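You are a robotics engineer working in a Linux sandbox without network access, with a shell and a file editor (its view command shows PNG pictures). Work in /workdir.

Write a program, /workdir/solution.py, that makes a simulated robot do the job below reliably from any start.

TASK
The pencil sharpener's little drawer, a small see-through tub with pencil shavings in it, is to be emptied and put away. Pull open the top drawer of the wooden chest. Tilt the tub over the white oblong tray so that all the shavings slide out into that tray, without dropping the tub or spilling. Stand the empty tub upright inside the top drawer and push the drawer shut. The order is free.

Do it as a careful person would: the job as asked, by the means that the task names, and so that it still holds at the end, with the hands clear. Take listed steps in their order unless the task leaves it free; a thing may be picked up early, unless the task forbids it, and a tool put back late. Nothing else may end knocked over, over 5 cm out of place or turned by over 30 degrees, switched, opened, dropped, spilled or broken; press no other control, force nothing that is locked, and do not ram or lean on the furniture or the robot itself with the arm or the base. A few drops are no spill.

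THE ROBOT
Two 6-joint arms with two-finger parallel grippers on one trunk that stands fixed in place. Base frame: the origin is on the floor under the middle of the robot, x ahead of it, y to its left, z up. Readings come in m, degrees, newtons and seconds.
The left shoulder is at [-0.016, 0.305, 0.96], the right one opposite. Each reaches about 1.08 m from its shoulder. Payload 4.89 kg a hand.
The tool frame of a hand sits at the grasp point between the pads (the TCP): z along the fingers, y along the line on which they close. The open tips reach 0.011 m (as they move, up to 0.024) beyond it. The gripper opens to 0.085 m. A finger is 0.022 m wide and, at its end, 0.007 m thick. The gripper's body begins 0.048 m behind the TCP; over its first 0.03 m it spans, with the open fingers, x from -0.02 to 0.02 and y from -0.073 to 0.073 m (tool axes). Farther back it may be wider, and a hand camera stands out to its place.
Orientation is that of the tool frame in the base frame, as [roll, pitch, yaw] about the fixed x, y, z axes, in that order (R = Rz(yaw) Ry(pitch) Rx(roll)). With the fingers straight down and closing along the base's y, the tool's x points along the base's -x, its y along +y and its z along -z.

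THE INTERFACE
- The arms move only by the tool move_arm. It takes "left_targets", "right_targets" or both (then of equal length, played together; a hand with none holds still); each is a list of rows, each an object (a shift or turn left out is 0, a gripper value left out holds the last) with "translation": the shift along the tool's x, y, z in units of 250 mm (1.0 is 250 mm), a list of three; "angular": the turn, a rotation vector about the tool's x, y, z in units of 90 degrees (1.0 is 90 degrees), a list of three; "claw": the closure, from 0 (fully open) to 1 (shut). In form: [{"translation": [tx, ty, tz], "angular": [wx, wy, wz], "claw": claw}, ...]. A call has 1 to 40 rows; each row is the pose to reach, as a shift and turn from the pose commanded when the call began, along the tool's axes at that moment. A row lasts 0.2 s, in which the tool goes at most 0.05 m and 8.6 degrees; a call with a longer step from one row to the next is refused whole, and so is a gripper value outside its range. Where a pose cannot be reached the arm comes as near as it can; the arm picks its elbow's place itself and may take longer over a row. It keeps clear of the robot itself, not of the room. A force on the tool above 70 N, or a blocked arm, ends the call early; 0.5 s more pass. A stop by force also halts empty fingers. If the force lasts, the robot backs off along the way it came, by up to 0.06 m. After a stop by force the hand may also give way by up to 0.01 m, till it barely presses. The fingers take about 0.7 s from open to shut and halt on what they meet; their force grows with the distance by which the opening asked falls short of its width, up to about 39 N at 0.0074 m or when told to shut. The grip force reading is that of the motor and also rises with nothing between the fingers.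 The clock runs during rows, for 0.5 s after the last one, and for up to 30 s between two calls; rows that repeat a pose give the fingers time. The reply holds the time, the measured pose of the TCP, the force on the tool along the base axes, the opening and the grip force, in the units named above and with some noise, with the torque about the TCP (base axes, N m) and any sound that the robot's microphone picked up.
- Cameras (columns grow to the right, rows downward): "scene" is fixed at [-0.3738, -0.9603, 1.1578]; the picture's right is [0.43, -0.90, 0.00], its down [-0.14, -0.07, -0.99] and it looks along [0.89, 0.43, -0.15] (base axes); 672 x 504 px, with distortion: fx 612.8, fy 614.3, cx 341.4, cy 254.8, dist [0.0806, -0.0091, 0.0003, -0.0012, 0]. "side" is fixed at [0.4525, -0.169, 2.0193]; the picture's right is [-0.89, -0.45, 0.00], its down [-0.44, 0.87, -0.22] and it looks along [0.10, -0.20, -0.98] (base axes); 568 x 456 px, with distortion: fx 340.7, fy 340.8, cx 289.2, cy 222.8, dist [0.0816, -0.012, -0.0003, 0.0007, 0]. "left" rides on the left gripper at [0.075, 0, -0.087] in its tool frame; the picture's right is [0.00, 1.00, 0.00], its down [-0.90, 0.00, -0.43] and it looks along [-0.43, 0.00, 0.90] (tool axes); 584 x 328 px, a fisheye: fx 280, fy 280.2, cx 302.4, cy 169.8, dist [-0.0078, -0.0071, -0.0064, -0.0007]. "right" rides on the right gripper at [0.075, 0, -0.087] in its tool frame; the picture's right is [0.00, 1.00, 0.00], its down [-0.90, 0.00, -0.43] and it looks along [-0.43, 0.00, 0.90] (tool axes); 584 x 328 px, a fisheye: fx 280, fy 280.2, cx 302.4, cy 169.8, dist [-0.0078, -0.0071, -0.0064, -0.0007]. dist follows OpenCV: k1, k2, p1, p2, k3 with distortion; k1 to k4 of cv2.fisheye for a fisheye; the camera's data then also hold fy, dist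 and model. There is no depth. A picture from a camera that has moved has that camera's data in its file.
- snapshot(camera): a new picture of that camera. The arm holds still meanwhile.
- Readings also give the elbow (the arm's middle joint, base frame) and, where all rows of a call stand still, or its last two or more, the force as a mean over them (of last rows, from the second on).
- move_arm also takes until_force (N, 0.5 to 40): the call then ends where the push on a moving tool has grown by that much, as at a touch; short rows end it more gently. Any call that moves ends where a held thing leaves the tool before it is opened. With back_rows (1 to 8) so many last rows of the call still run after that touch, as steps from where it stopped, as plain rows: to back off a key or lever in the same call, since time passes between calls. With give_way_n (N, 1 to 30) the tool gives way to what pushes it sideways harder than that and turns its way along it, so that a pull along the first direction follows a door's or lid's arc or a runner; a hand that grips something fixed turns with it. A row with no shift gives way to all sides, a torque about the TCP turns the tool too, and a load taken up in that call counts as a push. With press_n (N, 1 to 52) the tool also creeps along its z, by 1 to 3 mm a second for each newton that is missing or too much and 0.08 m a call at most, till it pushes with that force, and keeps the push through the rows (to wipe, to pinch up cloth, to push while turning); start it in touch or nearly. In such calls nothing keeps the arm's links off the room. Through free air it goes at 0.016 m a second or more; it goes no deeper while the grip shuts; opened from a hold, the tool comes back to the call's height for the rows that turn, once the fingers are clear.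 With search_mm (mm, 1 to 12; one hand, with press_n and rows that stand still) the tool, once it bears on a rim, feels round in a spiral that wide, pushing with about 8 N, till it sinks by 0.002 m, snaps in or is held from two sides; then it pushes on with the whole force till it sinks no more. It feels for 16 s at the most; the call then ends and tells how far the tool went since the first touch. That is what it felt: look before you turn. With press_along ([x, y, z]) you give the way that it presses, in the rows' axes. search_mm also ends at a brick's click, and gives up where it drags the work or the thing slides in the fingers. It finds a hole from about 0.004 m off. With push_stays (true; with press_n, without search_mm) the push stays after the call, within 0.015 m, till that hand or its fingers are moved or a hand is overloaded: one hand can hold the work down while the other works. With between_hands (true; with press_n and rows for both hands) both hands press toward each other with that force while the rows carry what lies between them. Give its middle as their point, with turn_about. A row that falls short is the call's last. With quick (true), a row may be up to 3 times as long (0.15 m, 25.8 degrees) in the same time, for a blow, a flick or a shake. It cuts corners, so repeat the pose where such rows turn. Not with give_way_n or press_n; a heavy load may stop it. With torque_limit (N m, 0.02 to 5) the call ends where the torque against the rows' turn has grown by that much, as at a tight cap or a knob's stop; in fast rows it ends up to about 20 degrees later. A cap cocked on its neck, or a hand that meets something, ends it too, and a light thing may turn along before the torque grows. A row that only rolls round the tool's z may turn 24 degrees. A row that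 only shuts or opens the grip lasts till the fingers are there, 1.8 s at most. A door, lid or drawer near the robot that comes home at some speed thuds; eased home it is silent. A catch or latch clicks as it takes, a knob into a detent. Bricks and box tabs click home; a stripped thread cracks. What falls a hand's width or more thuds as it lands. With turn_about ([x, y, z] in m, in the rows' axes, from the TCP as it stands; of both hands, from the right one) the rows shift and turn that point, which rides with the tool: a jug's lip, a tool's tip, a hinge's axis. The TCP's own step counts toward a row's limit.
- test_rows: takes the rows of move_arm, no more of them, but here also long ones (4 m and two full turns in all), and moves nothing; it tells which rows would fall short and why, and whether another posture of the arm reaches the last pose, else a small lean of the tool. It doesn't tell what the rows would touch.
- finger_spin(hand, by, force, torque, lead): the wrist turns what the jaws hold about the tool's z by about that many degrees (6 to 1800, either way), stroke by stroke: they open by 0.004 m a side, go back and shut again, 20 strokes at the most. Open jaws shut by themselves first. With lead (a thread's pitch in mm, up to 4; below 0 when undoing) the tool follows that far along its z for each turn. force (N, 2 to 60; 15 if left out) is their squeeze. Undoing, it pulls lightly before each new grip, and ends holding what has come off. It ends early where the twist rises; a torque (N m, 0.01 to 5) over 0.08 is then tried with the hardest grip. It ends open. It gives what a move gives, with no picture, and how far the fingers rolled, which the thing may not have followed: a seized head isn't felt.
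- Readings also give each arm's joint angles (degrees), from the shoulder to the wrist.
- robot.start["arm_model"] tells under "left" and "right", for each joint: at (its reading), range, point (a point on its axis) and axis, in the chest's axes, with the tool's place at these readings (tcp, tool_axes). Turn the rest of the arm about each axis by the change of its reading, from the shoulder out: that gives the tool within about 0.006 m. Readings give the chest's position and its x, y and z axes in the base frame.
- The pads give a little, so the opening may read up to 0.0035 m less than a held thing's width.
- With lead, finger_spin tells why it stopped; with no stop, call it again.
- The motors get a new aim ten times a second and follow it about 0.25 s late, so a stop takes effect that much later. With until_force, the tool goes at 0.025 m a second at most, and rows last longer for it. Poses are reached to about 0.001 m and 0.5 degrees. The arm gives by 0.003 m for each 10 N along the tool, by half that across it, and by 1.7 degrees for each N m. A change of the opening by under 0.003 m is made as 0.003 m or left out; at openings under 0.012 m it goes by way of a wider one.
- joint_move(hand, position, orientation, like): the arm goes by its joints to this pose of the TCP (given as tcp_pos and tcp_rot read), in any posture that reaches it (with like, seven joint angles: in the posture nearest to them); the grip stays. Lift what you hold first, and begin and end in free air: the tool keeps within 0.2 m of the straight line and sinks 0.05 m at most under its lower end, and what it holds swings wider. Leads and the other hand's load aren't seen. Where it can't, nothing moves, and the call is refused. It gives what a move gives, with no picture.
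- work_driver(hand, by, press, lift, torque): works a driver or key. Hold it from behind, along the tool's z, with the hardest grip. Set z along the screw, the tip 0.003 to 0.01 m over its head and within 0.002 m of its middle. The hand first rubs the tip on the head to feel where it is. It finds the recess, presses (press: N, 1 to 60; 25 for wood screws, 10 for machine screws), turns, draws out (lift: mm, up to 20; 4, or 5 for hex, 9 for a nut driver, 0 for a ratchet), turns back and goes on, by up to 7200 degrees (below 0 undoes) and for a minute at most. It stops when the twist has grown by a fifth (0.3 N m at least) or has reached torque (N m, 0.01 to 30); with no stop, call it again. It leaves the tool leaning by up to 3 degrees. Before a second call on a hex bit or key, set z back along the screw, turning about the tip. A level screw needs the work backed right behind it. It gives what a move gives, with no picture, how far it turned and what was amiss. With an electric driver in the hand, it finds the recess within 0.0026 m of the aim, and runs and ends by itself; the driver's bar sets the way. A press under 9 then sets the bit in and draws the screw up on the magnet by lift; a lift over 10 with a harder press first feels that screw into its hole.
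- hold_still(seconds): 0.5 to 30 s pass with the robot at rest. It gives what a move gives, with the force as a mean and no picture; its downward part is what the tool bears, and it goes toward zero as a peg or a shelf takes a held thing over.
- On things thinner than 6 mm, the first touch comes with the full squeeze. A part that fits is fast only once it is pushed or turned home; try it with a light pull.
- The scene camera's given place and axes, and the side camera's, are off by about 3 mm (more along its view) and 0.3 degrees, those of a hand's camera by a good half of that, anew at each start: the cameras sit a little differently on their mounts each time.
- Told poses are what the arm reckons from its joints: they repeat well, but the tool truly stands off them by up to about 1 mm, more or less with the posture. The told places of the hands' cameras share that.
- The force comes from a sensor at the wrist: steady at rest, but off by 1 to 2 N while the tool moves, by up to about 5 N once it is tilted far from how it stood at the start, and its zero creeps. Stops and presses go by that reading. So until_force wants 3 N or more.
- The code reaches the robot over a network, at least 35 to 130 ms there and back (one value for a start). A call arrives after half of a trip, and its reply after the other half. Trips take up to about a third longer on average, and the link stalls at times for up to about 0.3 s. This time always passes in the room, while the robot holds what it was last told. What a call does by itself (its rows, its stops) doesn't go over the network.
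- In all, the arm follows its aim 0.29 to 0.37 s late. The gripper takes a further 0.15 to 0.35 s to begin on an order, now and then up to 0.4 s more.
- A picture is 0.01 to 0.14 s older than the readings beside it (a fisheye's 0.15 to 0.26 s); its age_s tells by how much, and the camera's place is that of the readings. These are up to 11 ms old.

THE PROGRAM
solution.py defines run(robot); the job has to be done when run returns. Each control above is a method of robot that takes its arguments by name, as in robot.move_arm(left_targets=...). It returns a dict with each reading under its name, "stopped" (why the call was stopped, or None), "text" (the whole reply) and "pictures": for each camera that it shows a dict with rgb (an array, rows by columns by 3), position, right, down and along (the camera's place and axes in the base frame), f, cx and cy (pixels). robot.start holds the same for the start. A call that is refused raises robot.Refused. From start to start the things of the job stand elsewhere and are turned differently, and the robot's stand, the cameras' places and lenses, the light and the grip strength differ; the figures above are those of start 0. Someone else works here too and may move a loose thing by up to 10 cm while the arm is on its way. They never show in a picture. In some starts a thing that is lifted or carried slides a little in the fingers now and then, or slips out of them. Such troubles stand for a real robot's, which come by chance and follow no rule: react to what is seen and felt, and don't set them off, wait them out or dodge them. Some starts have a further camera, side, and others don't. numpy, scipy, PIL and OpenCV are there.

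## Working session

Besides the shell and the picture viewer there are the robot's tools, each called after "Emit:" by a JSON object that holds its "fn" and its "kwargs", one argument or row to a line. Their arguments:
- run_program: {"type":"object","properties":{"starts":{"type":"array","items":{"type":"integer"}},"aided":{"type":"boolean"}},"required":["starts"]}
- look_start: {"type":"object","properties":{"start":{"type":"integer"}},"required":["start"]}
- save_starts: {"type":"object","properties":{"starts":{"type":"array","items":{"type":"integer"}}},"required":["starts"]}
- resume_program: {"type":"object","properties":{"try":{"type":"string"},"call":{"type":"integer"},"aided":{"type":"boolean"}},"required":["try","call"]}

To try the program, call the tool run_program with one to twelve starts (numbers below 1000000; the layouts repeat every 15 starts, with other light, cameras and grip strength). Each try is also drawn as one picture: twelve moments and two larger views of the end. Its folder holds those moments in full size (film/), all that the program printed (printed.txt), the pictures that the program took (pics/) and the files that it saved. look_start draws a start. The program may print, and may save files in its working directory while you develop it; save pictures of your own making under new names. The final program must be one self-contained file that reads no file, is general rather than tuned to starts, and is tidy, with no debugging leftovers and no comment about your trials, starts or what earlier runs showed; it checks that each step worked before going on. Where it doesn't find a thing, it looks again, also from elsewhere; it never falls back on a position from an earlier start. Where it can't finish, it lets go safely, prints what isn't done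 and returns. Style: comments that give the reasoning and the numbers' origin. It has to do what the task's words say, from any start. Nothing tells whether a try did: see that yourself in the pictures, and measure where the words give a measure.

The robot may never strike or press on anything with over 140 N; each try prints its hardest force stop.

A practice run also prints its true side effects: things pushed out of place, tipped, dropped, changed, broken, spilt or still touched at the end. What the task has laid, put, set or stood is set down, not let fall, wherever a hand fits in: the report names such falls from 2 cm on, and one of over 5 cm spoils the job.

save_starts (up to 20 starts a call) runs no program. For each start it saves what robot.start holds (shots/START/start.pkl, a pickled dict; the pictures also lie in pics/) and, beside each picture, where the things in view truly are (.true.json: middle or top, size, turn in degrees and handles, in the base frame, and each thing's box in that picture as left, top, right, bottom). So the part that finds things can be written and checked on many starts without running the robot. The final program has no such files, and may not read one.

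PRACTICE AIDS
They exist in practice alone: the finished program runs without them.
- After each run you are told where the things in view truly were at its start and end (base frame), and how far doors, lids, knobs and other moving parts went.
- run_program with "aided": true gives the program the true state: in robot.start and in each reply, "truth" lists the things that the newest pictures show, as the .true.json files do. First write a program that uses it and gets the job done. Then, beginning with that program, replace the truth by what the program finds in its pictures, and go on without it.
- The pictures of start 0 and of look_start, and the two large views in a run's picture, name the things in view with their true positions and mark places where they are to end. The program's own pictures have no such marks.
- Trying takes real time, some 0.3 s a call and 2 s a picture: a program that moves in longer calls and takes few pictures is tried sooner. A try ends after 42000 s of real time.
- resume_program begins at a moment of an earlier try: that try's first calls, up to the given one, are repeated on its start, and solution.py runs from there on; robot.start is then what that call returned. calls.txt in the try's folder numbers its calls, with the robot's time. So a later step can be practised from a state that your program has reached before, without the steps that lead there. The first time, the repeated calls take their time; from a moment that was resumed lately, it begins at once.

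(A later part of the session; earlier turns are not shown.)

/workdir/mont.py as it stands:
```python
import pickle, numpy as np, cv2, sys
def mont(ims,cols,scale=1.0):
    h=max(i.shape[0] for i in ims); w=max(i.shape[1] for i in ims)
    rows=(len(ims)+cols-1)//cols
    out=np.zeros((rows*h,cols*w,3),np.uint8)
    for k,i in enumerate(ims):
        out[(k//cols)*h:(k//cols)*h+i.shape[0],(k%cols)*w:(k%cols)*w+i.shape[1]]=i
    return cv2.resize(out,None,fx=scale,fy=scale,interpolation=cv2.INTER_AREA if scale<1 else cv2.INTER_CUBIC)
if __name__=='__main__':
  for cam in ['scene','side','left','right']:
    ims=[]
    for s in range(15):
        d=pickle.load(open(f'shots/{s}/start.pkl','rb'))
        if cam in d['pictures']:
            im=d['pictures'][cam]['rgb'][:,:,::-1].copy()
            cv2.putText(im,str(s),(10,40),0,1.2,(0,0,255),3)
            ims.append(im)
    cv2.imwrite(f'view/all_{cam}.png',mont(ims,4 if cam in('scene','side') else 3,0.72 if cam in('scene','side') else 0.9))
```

View /workdir/view/all_scene.png

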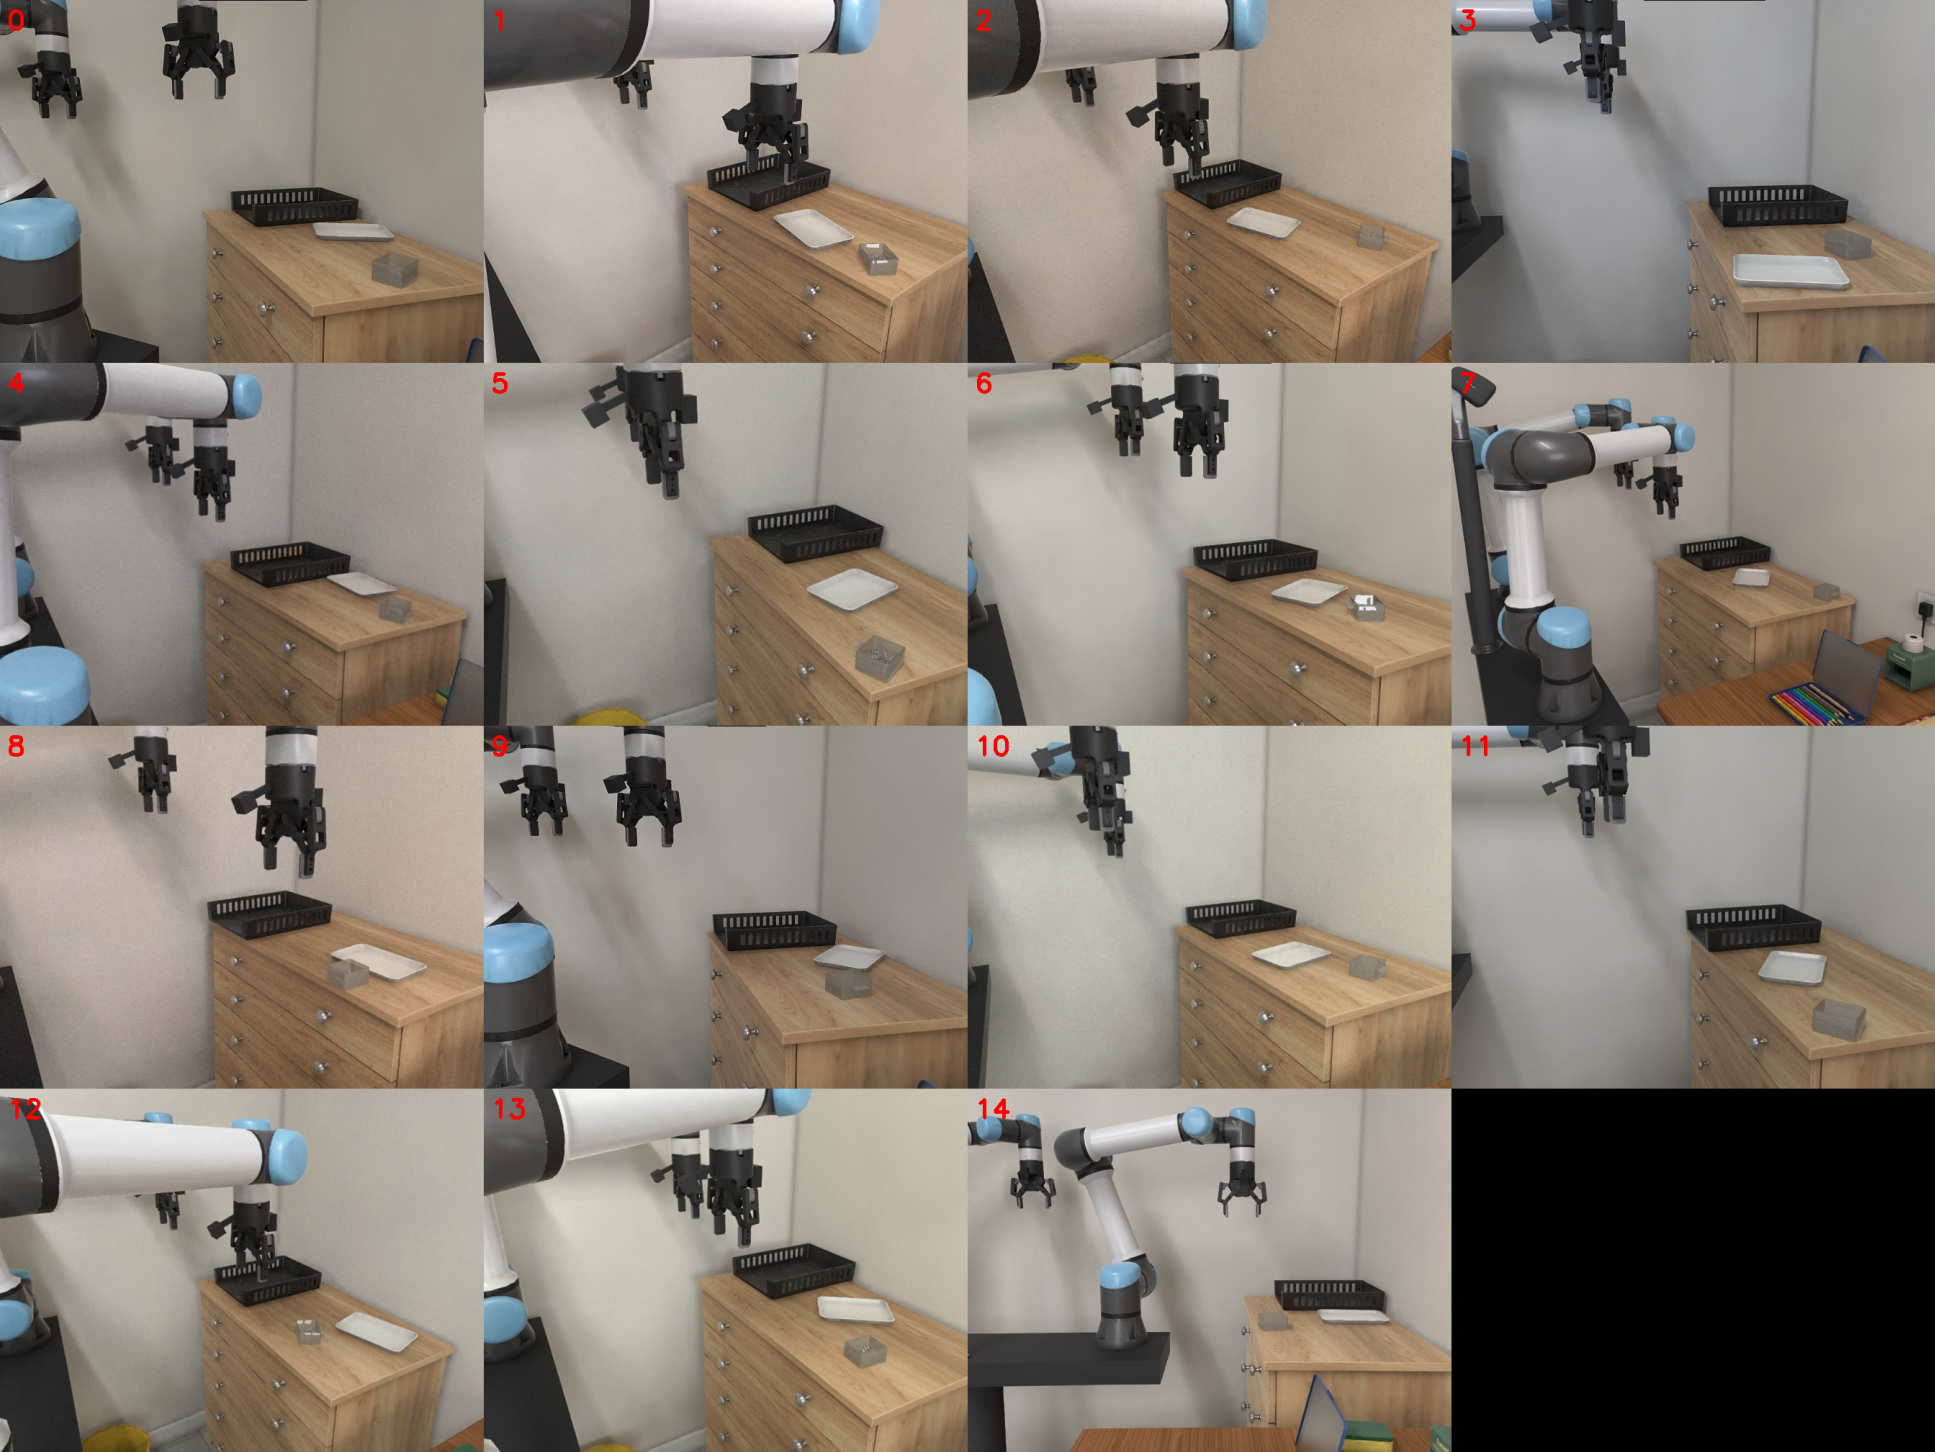

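View /workdir/view/all_side.png

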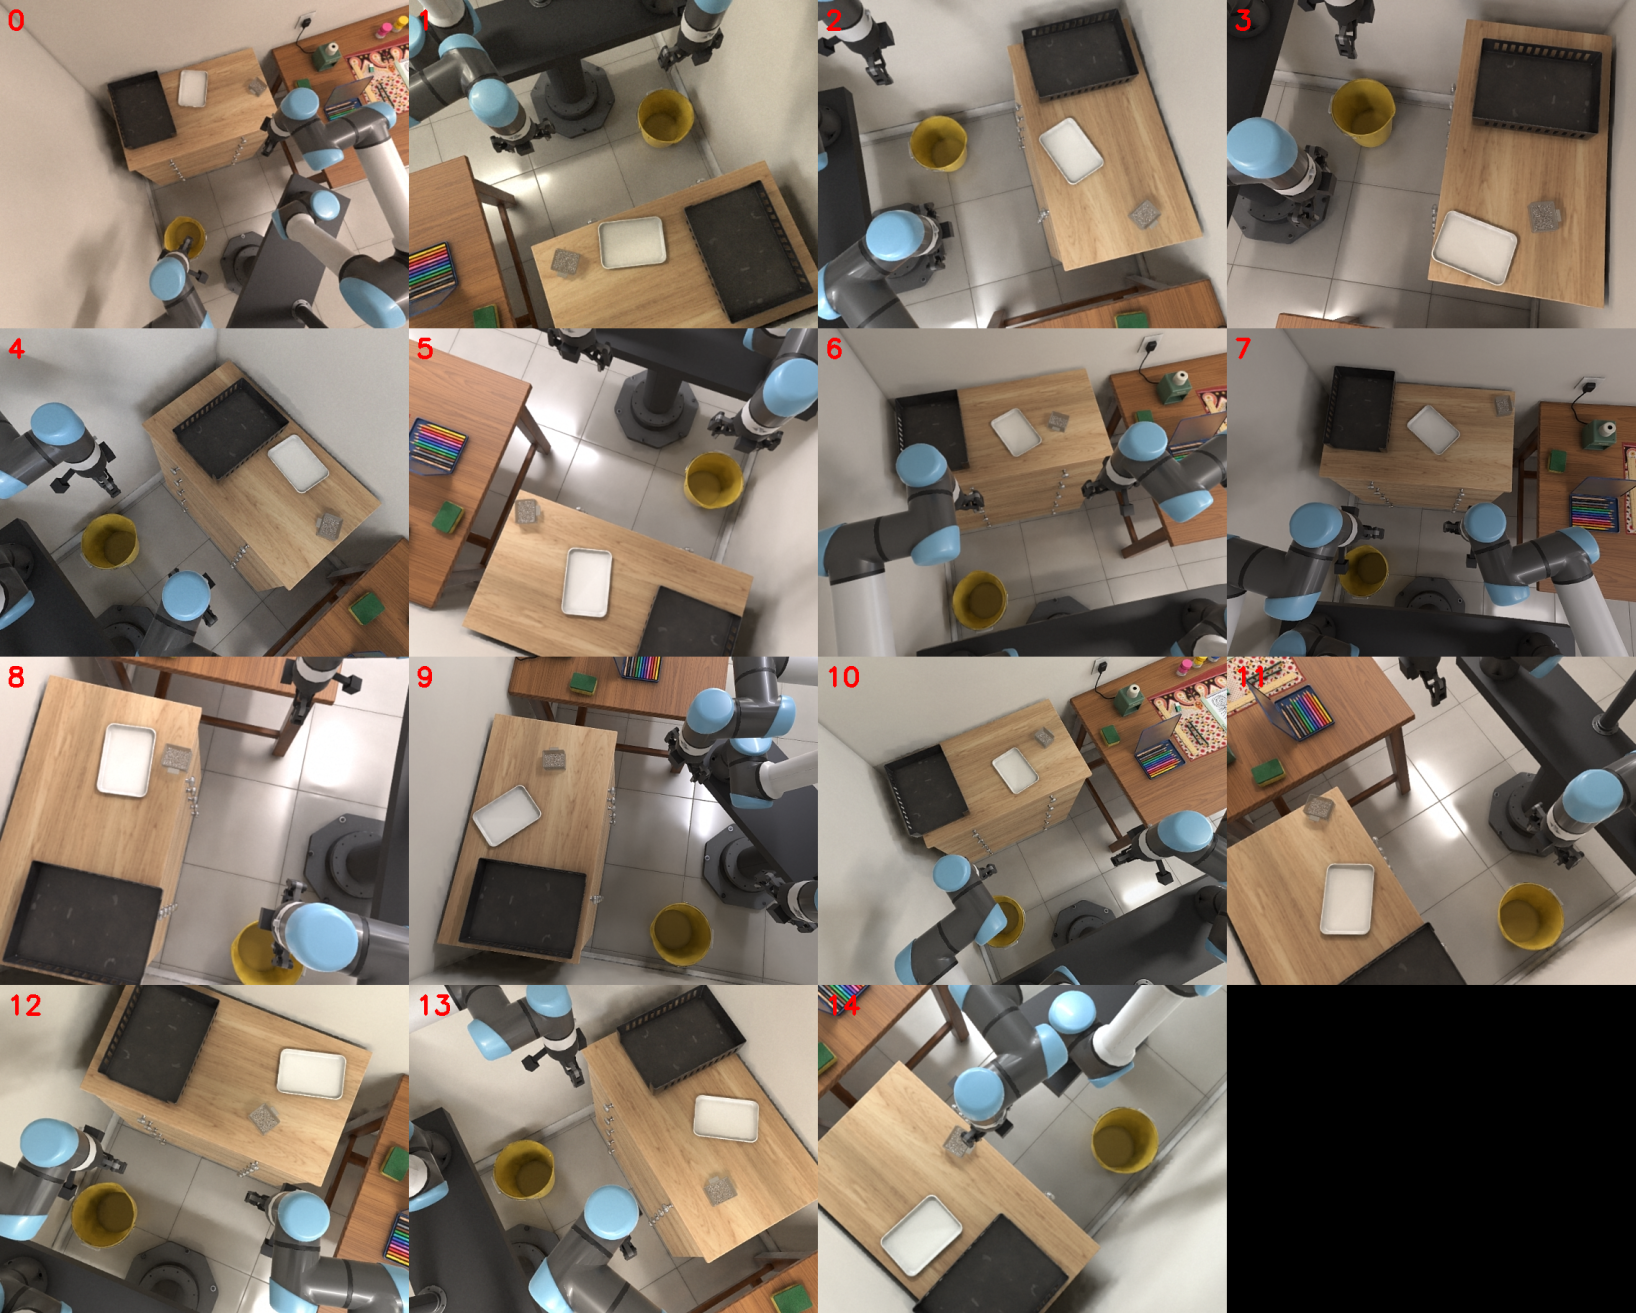

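View /workdir/view/all_right.png

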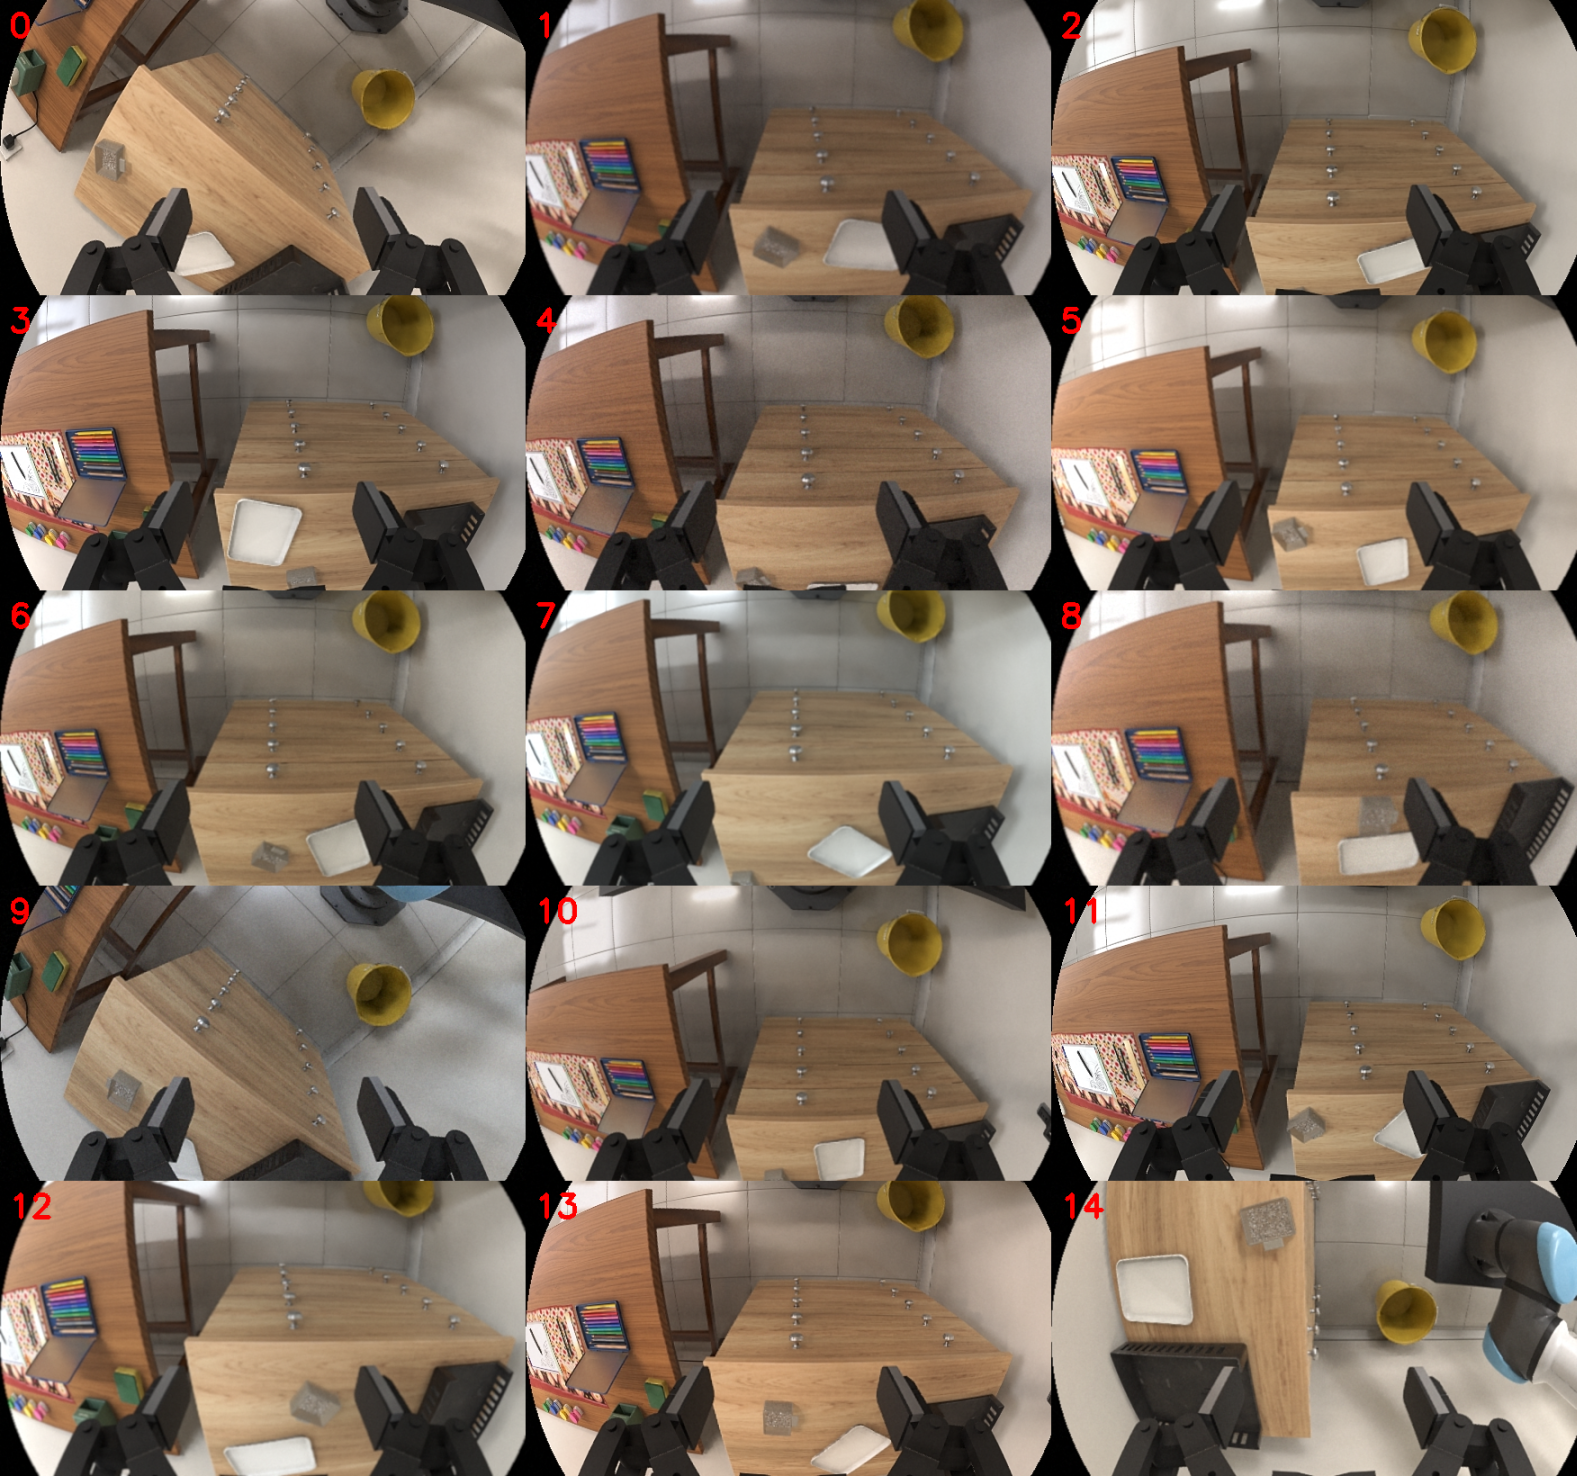

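```bash
cd /workdir && cat > zero.py <<'E'
import pickle, numpy as np
from scipy.spatial.transform import Rotation as Rot
np.set_printoptions(precision=4,suppress=True)
for s in (0,1,14):
  d=pickle.load(open(f'shots/{s}/start.pkl','rb'))
  for h in ('left','right'):
    m=d['arm_model'][h]
    P=np.array(m['point']);A=np.array(m['axis']);t=np.array(m['tcp']);X=np.array(m['tool_axes'])
    for i in range(7):
        if i==2: continue
        R=Rot.from_rotvec(A[i]*np.radians(-m['at'][i])).as_matrix()
        for j in range(i+1,7):
            P[j]=P[i]+R@(P[j]-P[i]);A[j]=R@A[j]
        t=P[i]+R@(t-P[i]); X=X@R.T
    print(s,h,m['at']);
    if s==0: print(np.c_[P,A])
    print(t,X.ravel())
E
python3 zero.py; python3 - <<'E'
import pickle,cv2,numpy as np,json
import sys; sys.path.insert(0,'/workdir')
from mont import mont
ims=[]
for s,c in [(14,'right'),(13,'right'),(0,'right'),(3,'side'),(8,'side'),(5,'scene'),(3,'scene'),(11,'scene'),(9,'scene'),(10,'scene'),(6,'scene'),(19,'scene')]:
    d=pickle.load(open(f'/workdir/shots/{s}/start.pkl','rb'))
    b=[t for t in json.load(open(f'/workdir/shots/{s}/pics/000_{c}.true.json'))['things'] if 'tub' in t['name']][0]['box']
    cx,cy=(b[0]+b[2])//2,(b[1]+b[3])//2
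    im=cv2.getRectSubPix(d['pictures'][c]['rgb'][:,:,::-1].copy(),(90,90),(cx,cy))
    ims.append(im)
cv2.imwrite('/workdir/view/a.png',mont(ims,4,4))
for s in range(20):
    d=pickle.load(open(f'/workdir/shots/{s}/start.pkl','rb'))
    print(s,[(c,p['rgb'].shape[:2],p['f'],p['model']) for c,p in d['pictures'].items()])
E
```

```text
0 left [33.23, 12.47, 0.0, 74.16, 86.6, 89.99, 33.25]
[[ 0.06    0.42    0.      0.      0.     -1.    ]
 [ 0.06    0.282   0.      0.0001  1.      0.    ]
 [ 0.06    0.282   0.      0.      0.      0.    ]
 [ 0.0599  0.413   0.425   0.0001  1.     -0.    ]
 [ 0.0599  0.413   0.817  -0.0001 -1.      0.    ]
 [ 0.0599  0.286   0.817   1.     -0.0001  0.0002]
 [ 0.1599  0.186   0.817   0.0001  1.      0.0001]]
[0.1599 0.044  0.817 ] [-1.      0.0001 -0.0001  0.0001  0.0001 -1.     -0.0001 -1.     -0.0001]
0 right [-37.47, -25.4, 0.0, 100.84, 75.45, 90.06, -37.48]
[[ 0.06   -0.42    0.      0.      0.      1.    ]
 [ 0.0601 -0.282   0.      0.      1.0001  0.    ]
 [ 0.0601 -0.282   0.      0.      0.      0.    ]
 [ 0.06   -0.413   0.425   0.      1.0001  0.    ]
 [ 0.0599 -0.413   0.8171 -0.     -1.0001  0.    ]
 [ 0.06   -0.286   0.8171 -1.0001  0.     -0.0001]
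 [ 0.1599 -0.186   0.8171  0.      1.      0.0001]]
[ 0.1599 -0.0439  0.8171] [-1.      0.     -0.0001 -0.0001 -0.0001  1.      0.      1.      0.0001]
1 left [2.79, -6.3, 0.0, 88.64, 82.34, 89.98, 2.8]
[0.16   0.0439 0.8169] [-1.      0.      0.0002 -0.0002  0.0001 -1.     -0.     -1.     -0.0001]
1 right [13.88, 4.22, 0.0, 87.63, 91.84, 90.04, 13.89]
[ 0.16   -0.0439  0.817 ] [-1.      0.     -0.0001 -0.0001  0.      1.      0.      1.     -0.    ]
14 left [43.25, 11.05, 0.0, 69.9, 80.94, 90.01, 43.26]
[0.1601 0.044  0.817 ] [-1.  0.  0. -0.  0. -1. -0. -1. -0.]
14 right [-100.58, -20.18, 0.0, 101.73, 81.61, 89.99, -100.53]
[ 0.1601 -0.0439  0.817 ] [-1.     -0.      0.0003  0.0003  0.      1.     -0.      1.     -0.    ]
0 [('scene', (504, 672), 612.8, 'radial'), ('right', (328, 584), 280.0, 'fisheye'), ('left', (328, 584), 280.0, 'fisheye'), ('side', (456, 568), 340.7, 'radial')]
1 [('scene', (504, 672), 580.1, 'radial'), ('right', (328, 584), 280.0, 'fisheye'), ('left', (328, 584), 280.0, 'fisheye'), ('side', (456, 568), 516.4, 'radial')]
2 [('scene', (504, 672), 528.5, 'radial'), ('right', (328, 584), 280.0, 'fisheye'), ('left', (328, 584), 280.0, 'fisheye'), ('side', (456, 568), 497.7, 'radial')]
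3 [('scene', (504, 672), 619.0, 'radial'), ('right', (328, 584), 280.0, 'fisheye'), ('left', (328, 584), 280.0, 'fisheye'), ('side', (456, 568), 573.6, 'radial')]
4 [('scene', (504, 672), 668.9, 'radial'), ('right', (328, 584), 280.0, 'fisheye'), ('left', (328, 584), 280.0, 'fisheye'), ('side', (456, 568), 471.4, 'radial')]
5 [('scene', (504, 672), 635.4, 'radial'), ('right', (328, 584), 280.0, 'fisheye'), ('left', (328, 584), 280.0, 'fisheye'), ('side', (456, 568), 509.3, 'radial')]
6 [('scene', (504, 672), 608.5, 'radial'), ('right', (328, 584), 280.0, 'fisheye'), ('left', (328, 584), 280.0, 'fisheye'), ('side', (456, 568), 423.3, 'radial')]
7 [('scene', (504, 672), 668.9, 'radial'), ('right', (328, 584), 280.0, 'fisheye'), ('left', (328, 584), 280.0, 'fisheye'), ('side', (456, 568), 401.1, 'radial')]
8 [('scene', (504, 672), 578.4, 'radial'), ('right', (328, 584), 280.0, 'fisheye'), ('left', (328, 584), 280.0, 'fisheye'), ('side', (456, 568), 611.5, 'radial')]
9 [('scene', (504, 672), 592.4, 'radial'), ('right', (328, 584), 280.0, 'fisheye'), ('left', (328, 584), 280.0, 'fisheye'), ('side', (456, 568), 499.0, 'radial')]
10 [('scene', (504, 672), 541.4, 'radial'), ('right', (328, 584), 280.0, 'fisheye'), ('left', (328, 584), 280.0, 'fisheye'), ('side', (456, 568), 383.5, 'radial')]
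11 [('scene', (504, 672), 638.5, 'radial'), ('right', (328, 584), 280.0, 'fisheye'), ('left', (328, 584), 280.0, 'fisheye'), ('side', (456, 568), 544.0, 'radial')]
12 [('scene', (504, 672), 498.7, 'radial'), ('right', (328, 584), 280.0, 'fisheye'), ('left', (328, 584), 280.0, 'fisheye'), ('side', (456, 568), 547.5, 'radial')]
13 [('scene', (504, 672), 584.2, 'radial'), ('right', (328, 584), 280.0, 'fisheye'), ('left', (328, 584), 280.0, 'fisheye'), ('side', (456, 568), 530.3, 'radial')]
14 [('scene', (504, 672), 668.9, 'radial'), ('right', (328, 584), 280.0, 'fisheye'), ('left', (328, 584), 280.0, 'fisheye'), ('side', (456, 568), 611.5, 'radial')]
15 [('scene', (504, 672), 668.9, 'radial'), ('right', (328, 584), 280.0, 'fisheye'), ('left', (328, 584), 280.0, 'fisheye'), ('side', (456, 568), 349.6, 'radial')]
16 [('scene', (504, 672), 668.9, 'radial'), ('right', (328, 584), 280.0, 'fisheye'), ('left', (328, 584), 280.0, 'fisheye'), ('side', (456, 568), 445.3, 'radial')]
17 [('scene', (504, 672), 668.9, 'radial'), ('right', (328, 584), 280.0, 'fisheye'), ('left', (328, 584), 280.0, 'fisheye'), ('side', (456, 568), 585.2, 'radial')]
18 [('scene', (504, 672), 528.2, 'radial'), ('right', (328, 584), 280.0, 'fisheye'), ('left', (328, 584), 280.0, 'fisheye'), ('side', (456, 568), 490.4, 'radial')]
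19 [('scene', (504, 672), 540.6, 'radial'), ('right', (328, 584), 280.0, 'fisheye'), ('left', (328, 584), 280.0, 'fisheye'), ('side', (456, 568), 469.4, 'radial')]
```

View /workdir/view/a.png

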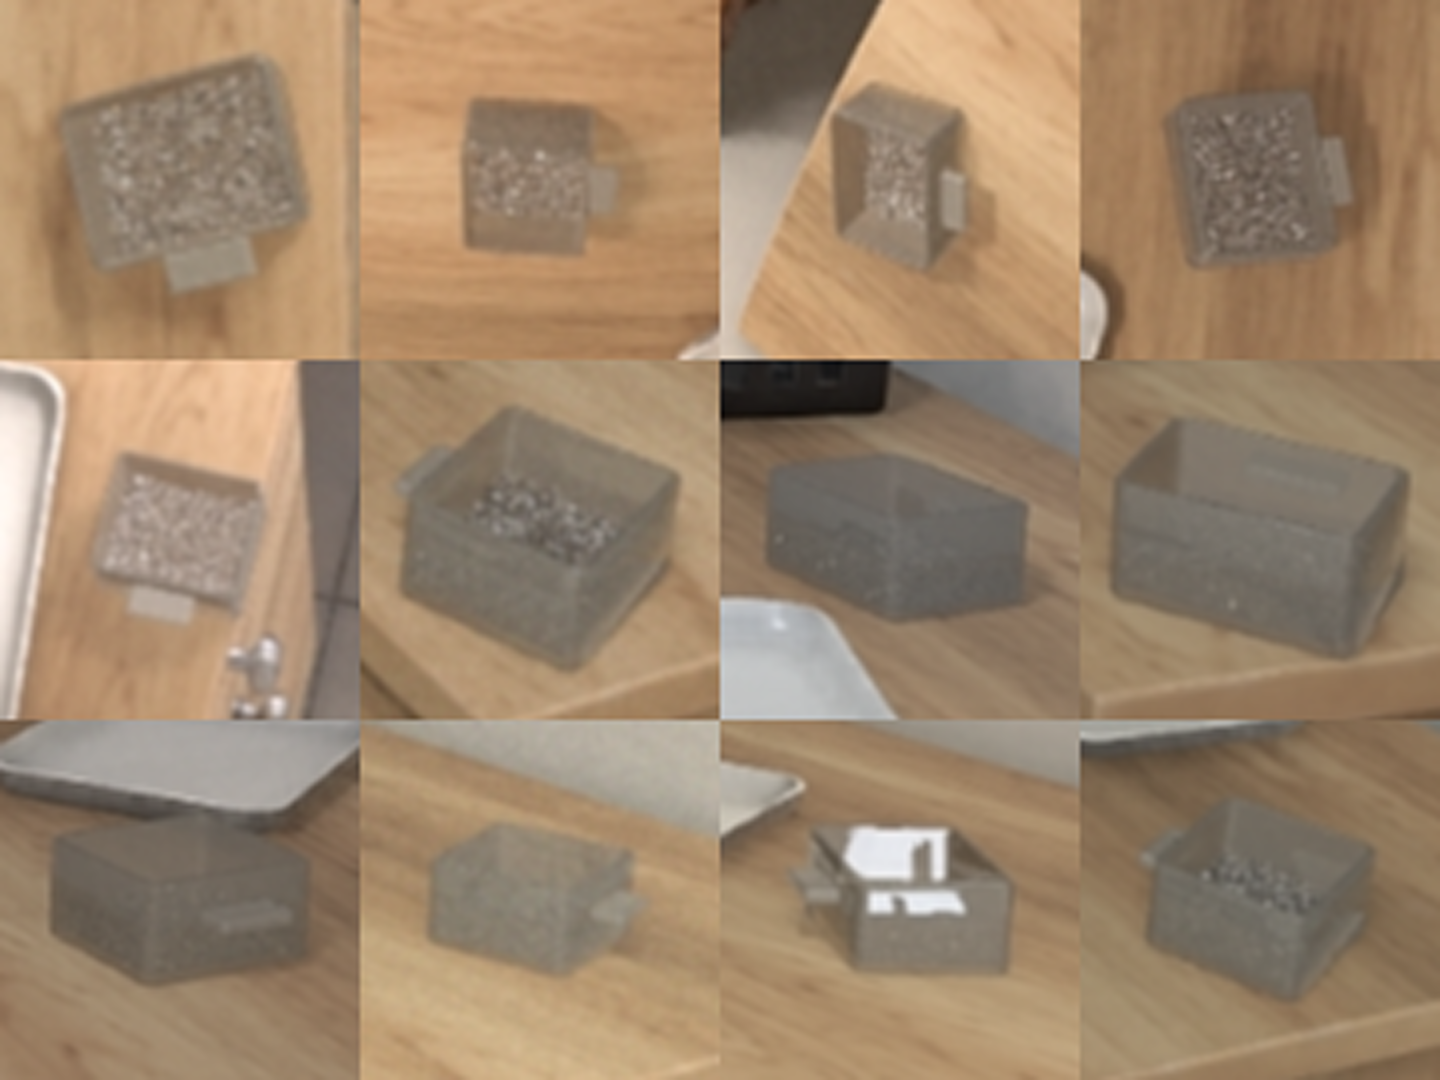

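```bash
mkdir -p /workdir/dev && cd /workdir/dev && cat > base.py <<'E'
import numpy as np, cv2, pickle
from scipy.spatial.transform import Rotation as Rot
UP=np.array([0,0,1.])
def unit(v):
    v=np.asarray(v,float); return v/np.linalg.norm(v,axis=-1,keepdims=True)
def turn(axis,deg): return Rot.from_rotvec(unit(axis)*np.radians(deg)).as_matrix()
def frame(z,x):
    z=unit(z); x=unit(np.asarray(x,float)-z*np.dot(x,z)); return np.column_stack([x,np.cross(z,x),z])
def hd(deg): return np.array([np.cos(np.radians(deg)),np.sin(np.radians(deg)),0])
def project(pic,P):
    P=np.asarray(P,float); d=P-pic['position']
    x=d@pic['right'];y=d@pic['down'];z=d@pic['along']
    k=np.asarray(pic.get('dist',[0]*5),float)
    if pic.get('model')=='fisheye':
        r=np.hypot(x,y)+1e-12; t=np.arctan2(r,z); t2=t*t
        s=t*(1+t2*(k[0]+t2*(k[1]+t2*(k[2]+t2*k[3]))))/r
        s=np.where(t<1.35,s,1e3/r)
        u=x*s;v=y*s
    else:
        z=np.maximum(z,1e-3);a=x/z;b=y/z;r2=np.minimum(a*a+b*b,2.5)
        s=1+r2*(k[0]+r2*(k[1]+r2*k[4]))
        u=a*s+2*k[2]*a*b+k[3]*(r2+2*a*a); v=b*s+k[2]*(r2+2*b*b)+2*k[3]*a*b
    return np.stack([pic['cx']+pic['f']*u,pic['cy']+pic.get('fy',pic['f'])*v],-1)
def rays(pic,uv):
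    uv=np.asarray(uv,float); K=np.array([[pic['f'],0,pic['cx']],[0,pic.get('fy',pic['f']),pic['cy']],[0,0,1]])
    p=uv.reshape(-1,1,2); k=np.asarray(pic['dist'],float)
    n=cv2.fisheye.undistortPoints(p,K,k) if pic.get('model')=='fisheye' else cv2.undistortPoints(p,K,k)
    n=n.reshape(uv.shape)
    return unit(n[...,:1]*pic['right']+n[...,1:]*pic['down']+pic['along'])
def ortho(pic,origin,ex,ey,size,res):
    # picture of the plane origin+u*ex+v*ey, centred
    u=(np.arange(int(size[0]/res))+.5)*res-size[0]/2; v=(np.arange(int(size[1]/res))+.5)*res-size[1]/2
    P=np.asarray(origin)+u[None,:,None]*np.asarray(ex)+v[:,None,None]*np.asarray(ey)
    m=project(pic,P).astype(np.float32)
    return cv2.remap(pic['rgb'],m[...,0],m[...,1],cv2.INTER_CUBIC)
class Hand:
    def __init__(s,robot,name,log=None):
        s.robot=robot;s.n=name;s.r=robot.start;s.sync();s.log=log if log is not None else []
    def sync(s):
        s.p=np.array(s.r[s.n+'_tcp_pos']);s.R=Rot.from_euler('xyz',s.r[s.n+'_tcp_rot'],degrees=True).as_matrix()
    def show(s,tag=''):
        r=s.r;n=s.n
        print(tag,'t',r['clock'],r[n+'_tcp_pos'],r[n+'_tcp_rot'],'F',r[n+'_contact_force'],'T',r[n+'_ft_torque'],'w',r[n+'_width'],r[n+'_grasp_force'],'q',r[n+'_joint angles'],r['stopped'])
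    def path(s,poses,claw=None,**kw):
        for i in range(0,len(poses),40):
            rows=[]
            for p,R in poses[i:i+40]:
                row={'translation':(s.R.T@(p-s.p)/.25).tolist(),'angular':(Rot.from_matrix(s.R.T@R).as_rotvec()/(np.pi/2)).tolist()}
                if claw is not None: row['claw']=claw
                rows.append(row)
            s.r=s.robot.move_arm(**{s.n+'_targets':rows},**kw)
            s.p,s.R=p,R
            if s.r['stopped']: s.sync();break
        return s.r
    def go(s,p,R=None,step=.04,deg=7,claw=None,**kw):
        p=np.asarray(p,float);R=s.R if R is None else R
        w=Rot.from_matrix(R@s.R.T).as_rotvec()
        n=int(max(1,np.ceil(np.linalg.norm(p-s.p)/step),np.ceil(np.degrees(np.linalg.norm(w))/deg)))
        return s.path([(s.p+(p-s.p)*k/n,Rot.from_rotvec(w*k/n).as_matrix()@s.R) for k in range(1,n+1)],claw,**kw)
    def grip(s,c): return s.path([(s.p,s.R)]*2,c)
    def snap(s,tag,cams=None):
        for c in cams or [s.n]:
            r=s.robot.snapshot(camera=c); s.log.append((tag,c,dict(r['pictures'][c]),{k:v for k,v in r.items() if k!='pictures'}))
def truth(r,name):
    return [t for t in r['truth'] if name in t['name']][0]
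E
cat > ex1.py <<'E'
def run(robot):
    print(type(robot.start['truth']), robot.start['truth'])
    T=robot.start
    if isinstance(T['truth'],dict): T={'truth':T['truth']['things']}
    tub=truth(T,'tub');tray=truth(T,'tray');dr=truth(T,'drawer')
    H=Hand(robot,'right')
    try:
        c=np.array(tub['centre'])
        H.go([.78,-.05,1.2],frame([.3,0,-1],[-1,0,0]));print(H.r['text']);print(H.r.keys(),H.r['pictures'].keys());H.snap('over')
        H.go(c+[0,0,.15],frame(-UP,[-1,0,0]));H.show();H.snap('tub15')
        H.go(c+[0,0,.07],frame(-UP,hd(tub['yaw']+90)));H.show();H.snap('tub7',['right','scene','side'])
        H.go(c+[0,0,.07],frame(-UP,hd(tub['yaw']+180)));H.show();H.snap('tub7b',['right','scene'])
        t=np.array(tray['centre'])
        H.go(t+[0,0,.1],frame(-UP,[-1,0,0]));H.show();H.snap('tray')
        k=np.array(dr['handles'][1])
        H.go([k[0]-.1,k[1],.95]);H.snap('k0')
        H.go([k[0]-.1,k[1],.8],frame([1,0,-1],[-1,0,0]));H.show();H.snap('k1',['right','scene','side'])
        H.go([k[0]-.06,k[1],.77],frame([1,0,-.5],[-1,0,0]));H.show();H.snap('k2',['right','scene','side'])
        H.go([k[0]-.06,k[1]+.1,.77]);H.show();H.snap('k3')
    finally:
        pickle.dump(H.log,open('log.pkl','wb'))
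E
cat base.py ex1.py > ../solution.py
```

```text
(no output)
```

Emit:
{"fn": "run_program", "kwargs": {
  "starts": [1],
  "aided": true
}}

```text
start 1: the program ran to its end; ended at 23 s after 25 calls; force stops 0; side effects: none; picture: runs/002_start1/film.png
truly, at the start (base frame, m): top chest drawer middle [0.923, 0.1, 0.734], slid to 0.0 (shut 0.0, open 0.343); shavings tub middle [0.849, -0.213, 0.86], turned 56.0 degrees; palette tray middle [0.86, 0.0, 0.848], turned 76.0 degrees
truly, at the end (base frame, m): top chest drawer middle [0.923, 0.1, 0.734], slid to 0.0 (shut 0.0, open 0.343); shavings tub middle [0.849, -0.213, 0.86], turned 56.0 degrees; palette tray middle [0.86, 0.0, 0.848], turned 76.0 degrees; second chest drawer middle [0.922, 0.1, 0.596], slid to 0.0 (shut 0.0, open 0.343); third chest drawer middle [0.922, 0.1, 0.45], slid to -0.0 (shut 0.0, open 0.343)
truly, parts that move: top chest drawer slides from 0 (shut) to 343 (open) mm: 0 at the start, 0 to 0 on the way, 0 at the end; second chest drawer slides from 0 (shut) to 343 (open) mm: 0 at the start, 0 to 0 on the way, 0 at the end; third chest drawer slides from 0 (shut) to 343 (open) mm: -0 at the start, -0 to -0 on the way, -0 at the end
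_top_z': [0.84, 0.88]}, {'name': 'palette tray', 'centre': [0.86, 0.0, 0.848], 'size': [0.2, 0.14, 0.016], 'yaw': 76.0, 'tilt': 0, 'foot_top_z': [0.84, 0.856]}]
clock: 2.2
left_tcp_pos: [0.4945, 0.2647, 1.1926]
left_tcp_rot: [180.0, 0.0, 180.0]
left_contact_force: [0.3, 0.4, -0.1]
left_ft_torque: [-0.05, 0.03, 0.01]
left_width: 0.0852
left_grasp_force: 0.1
left_joint angles: [2.8, -6.3, 0.0, 88.6, 82.4, 90.0, 2.8]
left_elbow: [0.013, 0.4149, 1.382]
right_tcp_pos: [0.7795, -0.0497, 1.2]
right_tcp_rot: [179.9, 16.4, 179.8]
right_contact_force: [-0.3, 0.3, -0.6]
right_ft_torque: [-0.04, -0.01, 0.02]
right_width: 0.0852
right_grasp_force: 0.1
right_joint angles: [19.3, 38.6, 0.0, 34.6, 88.8, 95.3, 18.7]
right_elbow: [0.308, -0.3259, 1.2922]
right joints allow a turn about the tool's z of: [150.0, -190.0]
chest position: [-0.0001, -0.0, 0.9599]
chest axes: [[1.0, 0.0001, 0.0001], [-0.0001, 1.0, -0.0001], [-0.0001, 0.0001, 1.0]]
dict_keys(['stopped', 'text', 'clock', 'left_tcp_pos', 'left_tcp_rot', 'left_contact_force', 'left_ft_torque', 'left_width', 'left_grasp_force', 'left_joint angles', 'left_elbow', 'right_tcp_pos', 'right_tcp_rot', 'right_contact_force', 'right_ft_torque', 'right_width', 'right_grasp_force', 'right_joint angles', 'right_elbow', "right joints allow a turn about the tool's z of", 'chest position', 'chest axes', 'truth', 'pictures']) dict_keys([])
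 t 4.5 [0.8488, -0.213, 1.0104] [179.9, 0.1, 180.0] F [0.0, 0.5, 0.3] T [-0.07, 0.0, 0.0] w 0.0852 0.1 q [5.2, 47.2, 0.0, 42.2, 89.6, 89.9, 5.2] None
 t 6.4 [0.8492, -0.2133, 0.9297] [-179.9, -0.1, 145.9] F [-0.2, 0.6, 0.5] T [-0.08, -0.01, 0.02] w 0.0852 0.1 q [5.2, 48.7, 0.0, 51.4, 100.0, 90.0, 39.3] None
 t 10.2 [0.8493, -0.2133, 0.93] [179.9, -0.1, -124.0] F [-0.1, 0.1, 0.4] T [-0.02, -0.02, 0.02] w 0.0852 0.0 q [5.2, 48.7, 0.0, 51.3, 99.9, 90.0, -50.7] None
 t 13.1 [0.8577, -0.0122, 0.9463] [-179.8, 0.4, -176.9] F [0.2, -0.1, -0.4] T [0.02, 0.02, 0.01] w 0.0852 0.1 q [18.5, 72.8, 0.0, 2.1, 75.2, 90.3, 15.5] None
 t 17.9 [0.6538, -0.1248, 0.7973] [179.9, 45.0, -177.0] F [-0.9, -0.9, -1.4] T [0.07, -0.05, 0.15] w 0.0852 0.1 q [18.8, 43.3, 0.0, 117.5, 204.8, 101.0, 11.3] None
 t 20.7 [0.6946, -0.1227, 0.7671] [179.5, 63.6, -177.3] F [-1.8, -0.7, -2.2] T [0.01, -0.14, 0.15] w 0.0852 0.0 q [18.9, 60.2, 0.0, 109.0, 232.0, 104.0, 7.3] None
 t 22.5 [0.6892, -0.0226, 0.7671] [179.6, 63.6, -177.3] F [-1.1, -1.3, -2.6] T [0.05, -0.15, 0.22] w 0.0852 0.0 q [29.3, 62.1, 0.0, 99.4, 222.6, 113.2, 12.5] None
```

```bash
cd /workdir && ls runs/002_start1 runs/002_start1/*/ && cat runs/002_start1/calls.txt | head -8 && cat > dev/vlog.py <<'E'
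import pickle,sys,cv2
sys.path.insert(0,'/workdir')
from mont import mont
L=pickle.load(open(sys.argv[1]+'/log.pkl','rb'))
cams=sys.argv[2].split(',');cols=int(sys.argv[3]);sc=float(sys.argv[4]);tags=sys.argv[5].split(',') if len(sys.argv)>5 else None
ims=[]
for t,c,p,r in L:
    if c in cams and (tags is None or t in tags):
        im=p['rgb'][:,:,::-1].copy();cv2.putText(im,t,(5,20),0,.6,(0,0,255),2);ims.append(im)
cv2.imwrite('/workdir/view/a.png',mont(ims,cols,sc))
E
python3 dev/vlog.py runs/002_start1 right 3 1.1
```

```text
runs/002_start1:
calls.txt
film
film.png
log.pkl
pics
printed.txt
solution.py

runs/002_start1/film/:
00_0s.png
01_6s.png
02_6s.png
03_7s.png
04_10s.png
05_10s.png
06_16s.png
07_16s.png
08_18s.png
09_21s.png
10_21s.png
11_23s.png

runs/002_start1/pics/:
000_left.json
000_left.png
000_right.json
000_right.png
000_scene.json
000_scene.png
000_side.json
000_side.png
002_right.json
002_right.png
004_right.json
004_right.png
007_right.json
007_right.png
008_scene.json
008_scene.png
009_side.json
009_side.png
011_right.json
011_right.png
012_scene.json
012_scene.png
014_right.json
014_right.png
017_right.json
017_right.png
019_right.json
019_right.png
020_scene.json
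020_scene.png
021_side.json
021_side.png
023_right.json
023_right.png
024_scene.json
024_scene.png
025_side.json
025_side.png
027_right.json
027_right.png
1 2.2 s move_arm
2 2.3 s snapshot
3 4.5 s move_arm
4 4.6 s snapshot
5 6.4 s move_arm
6 6.6 s snapshot
7 6.7 s snapshot
8 6.8 s snapshot
```

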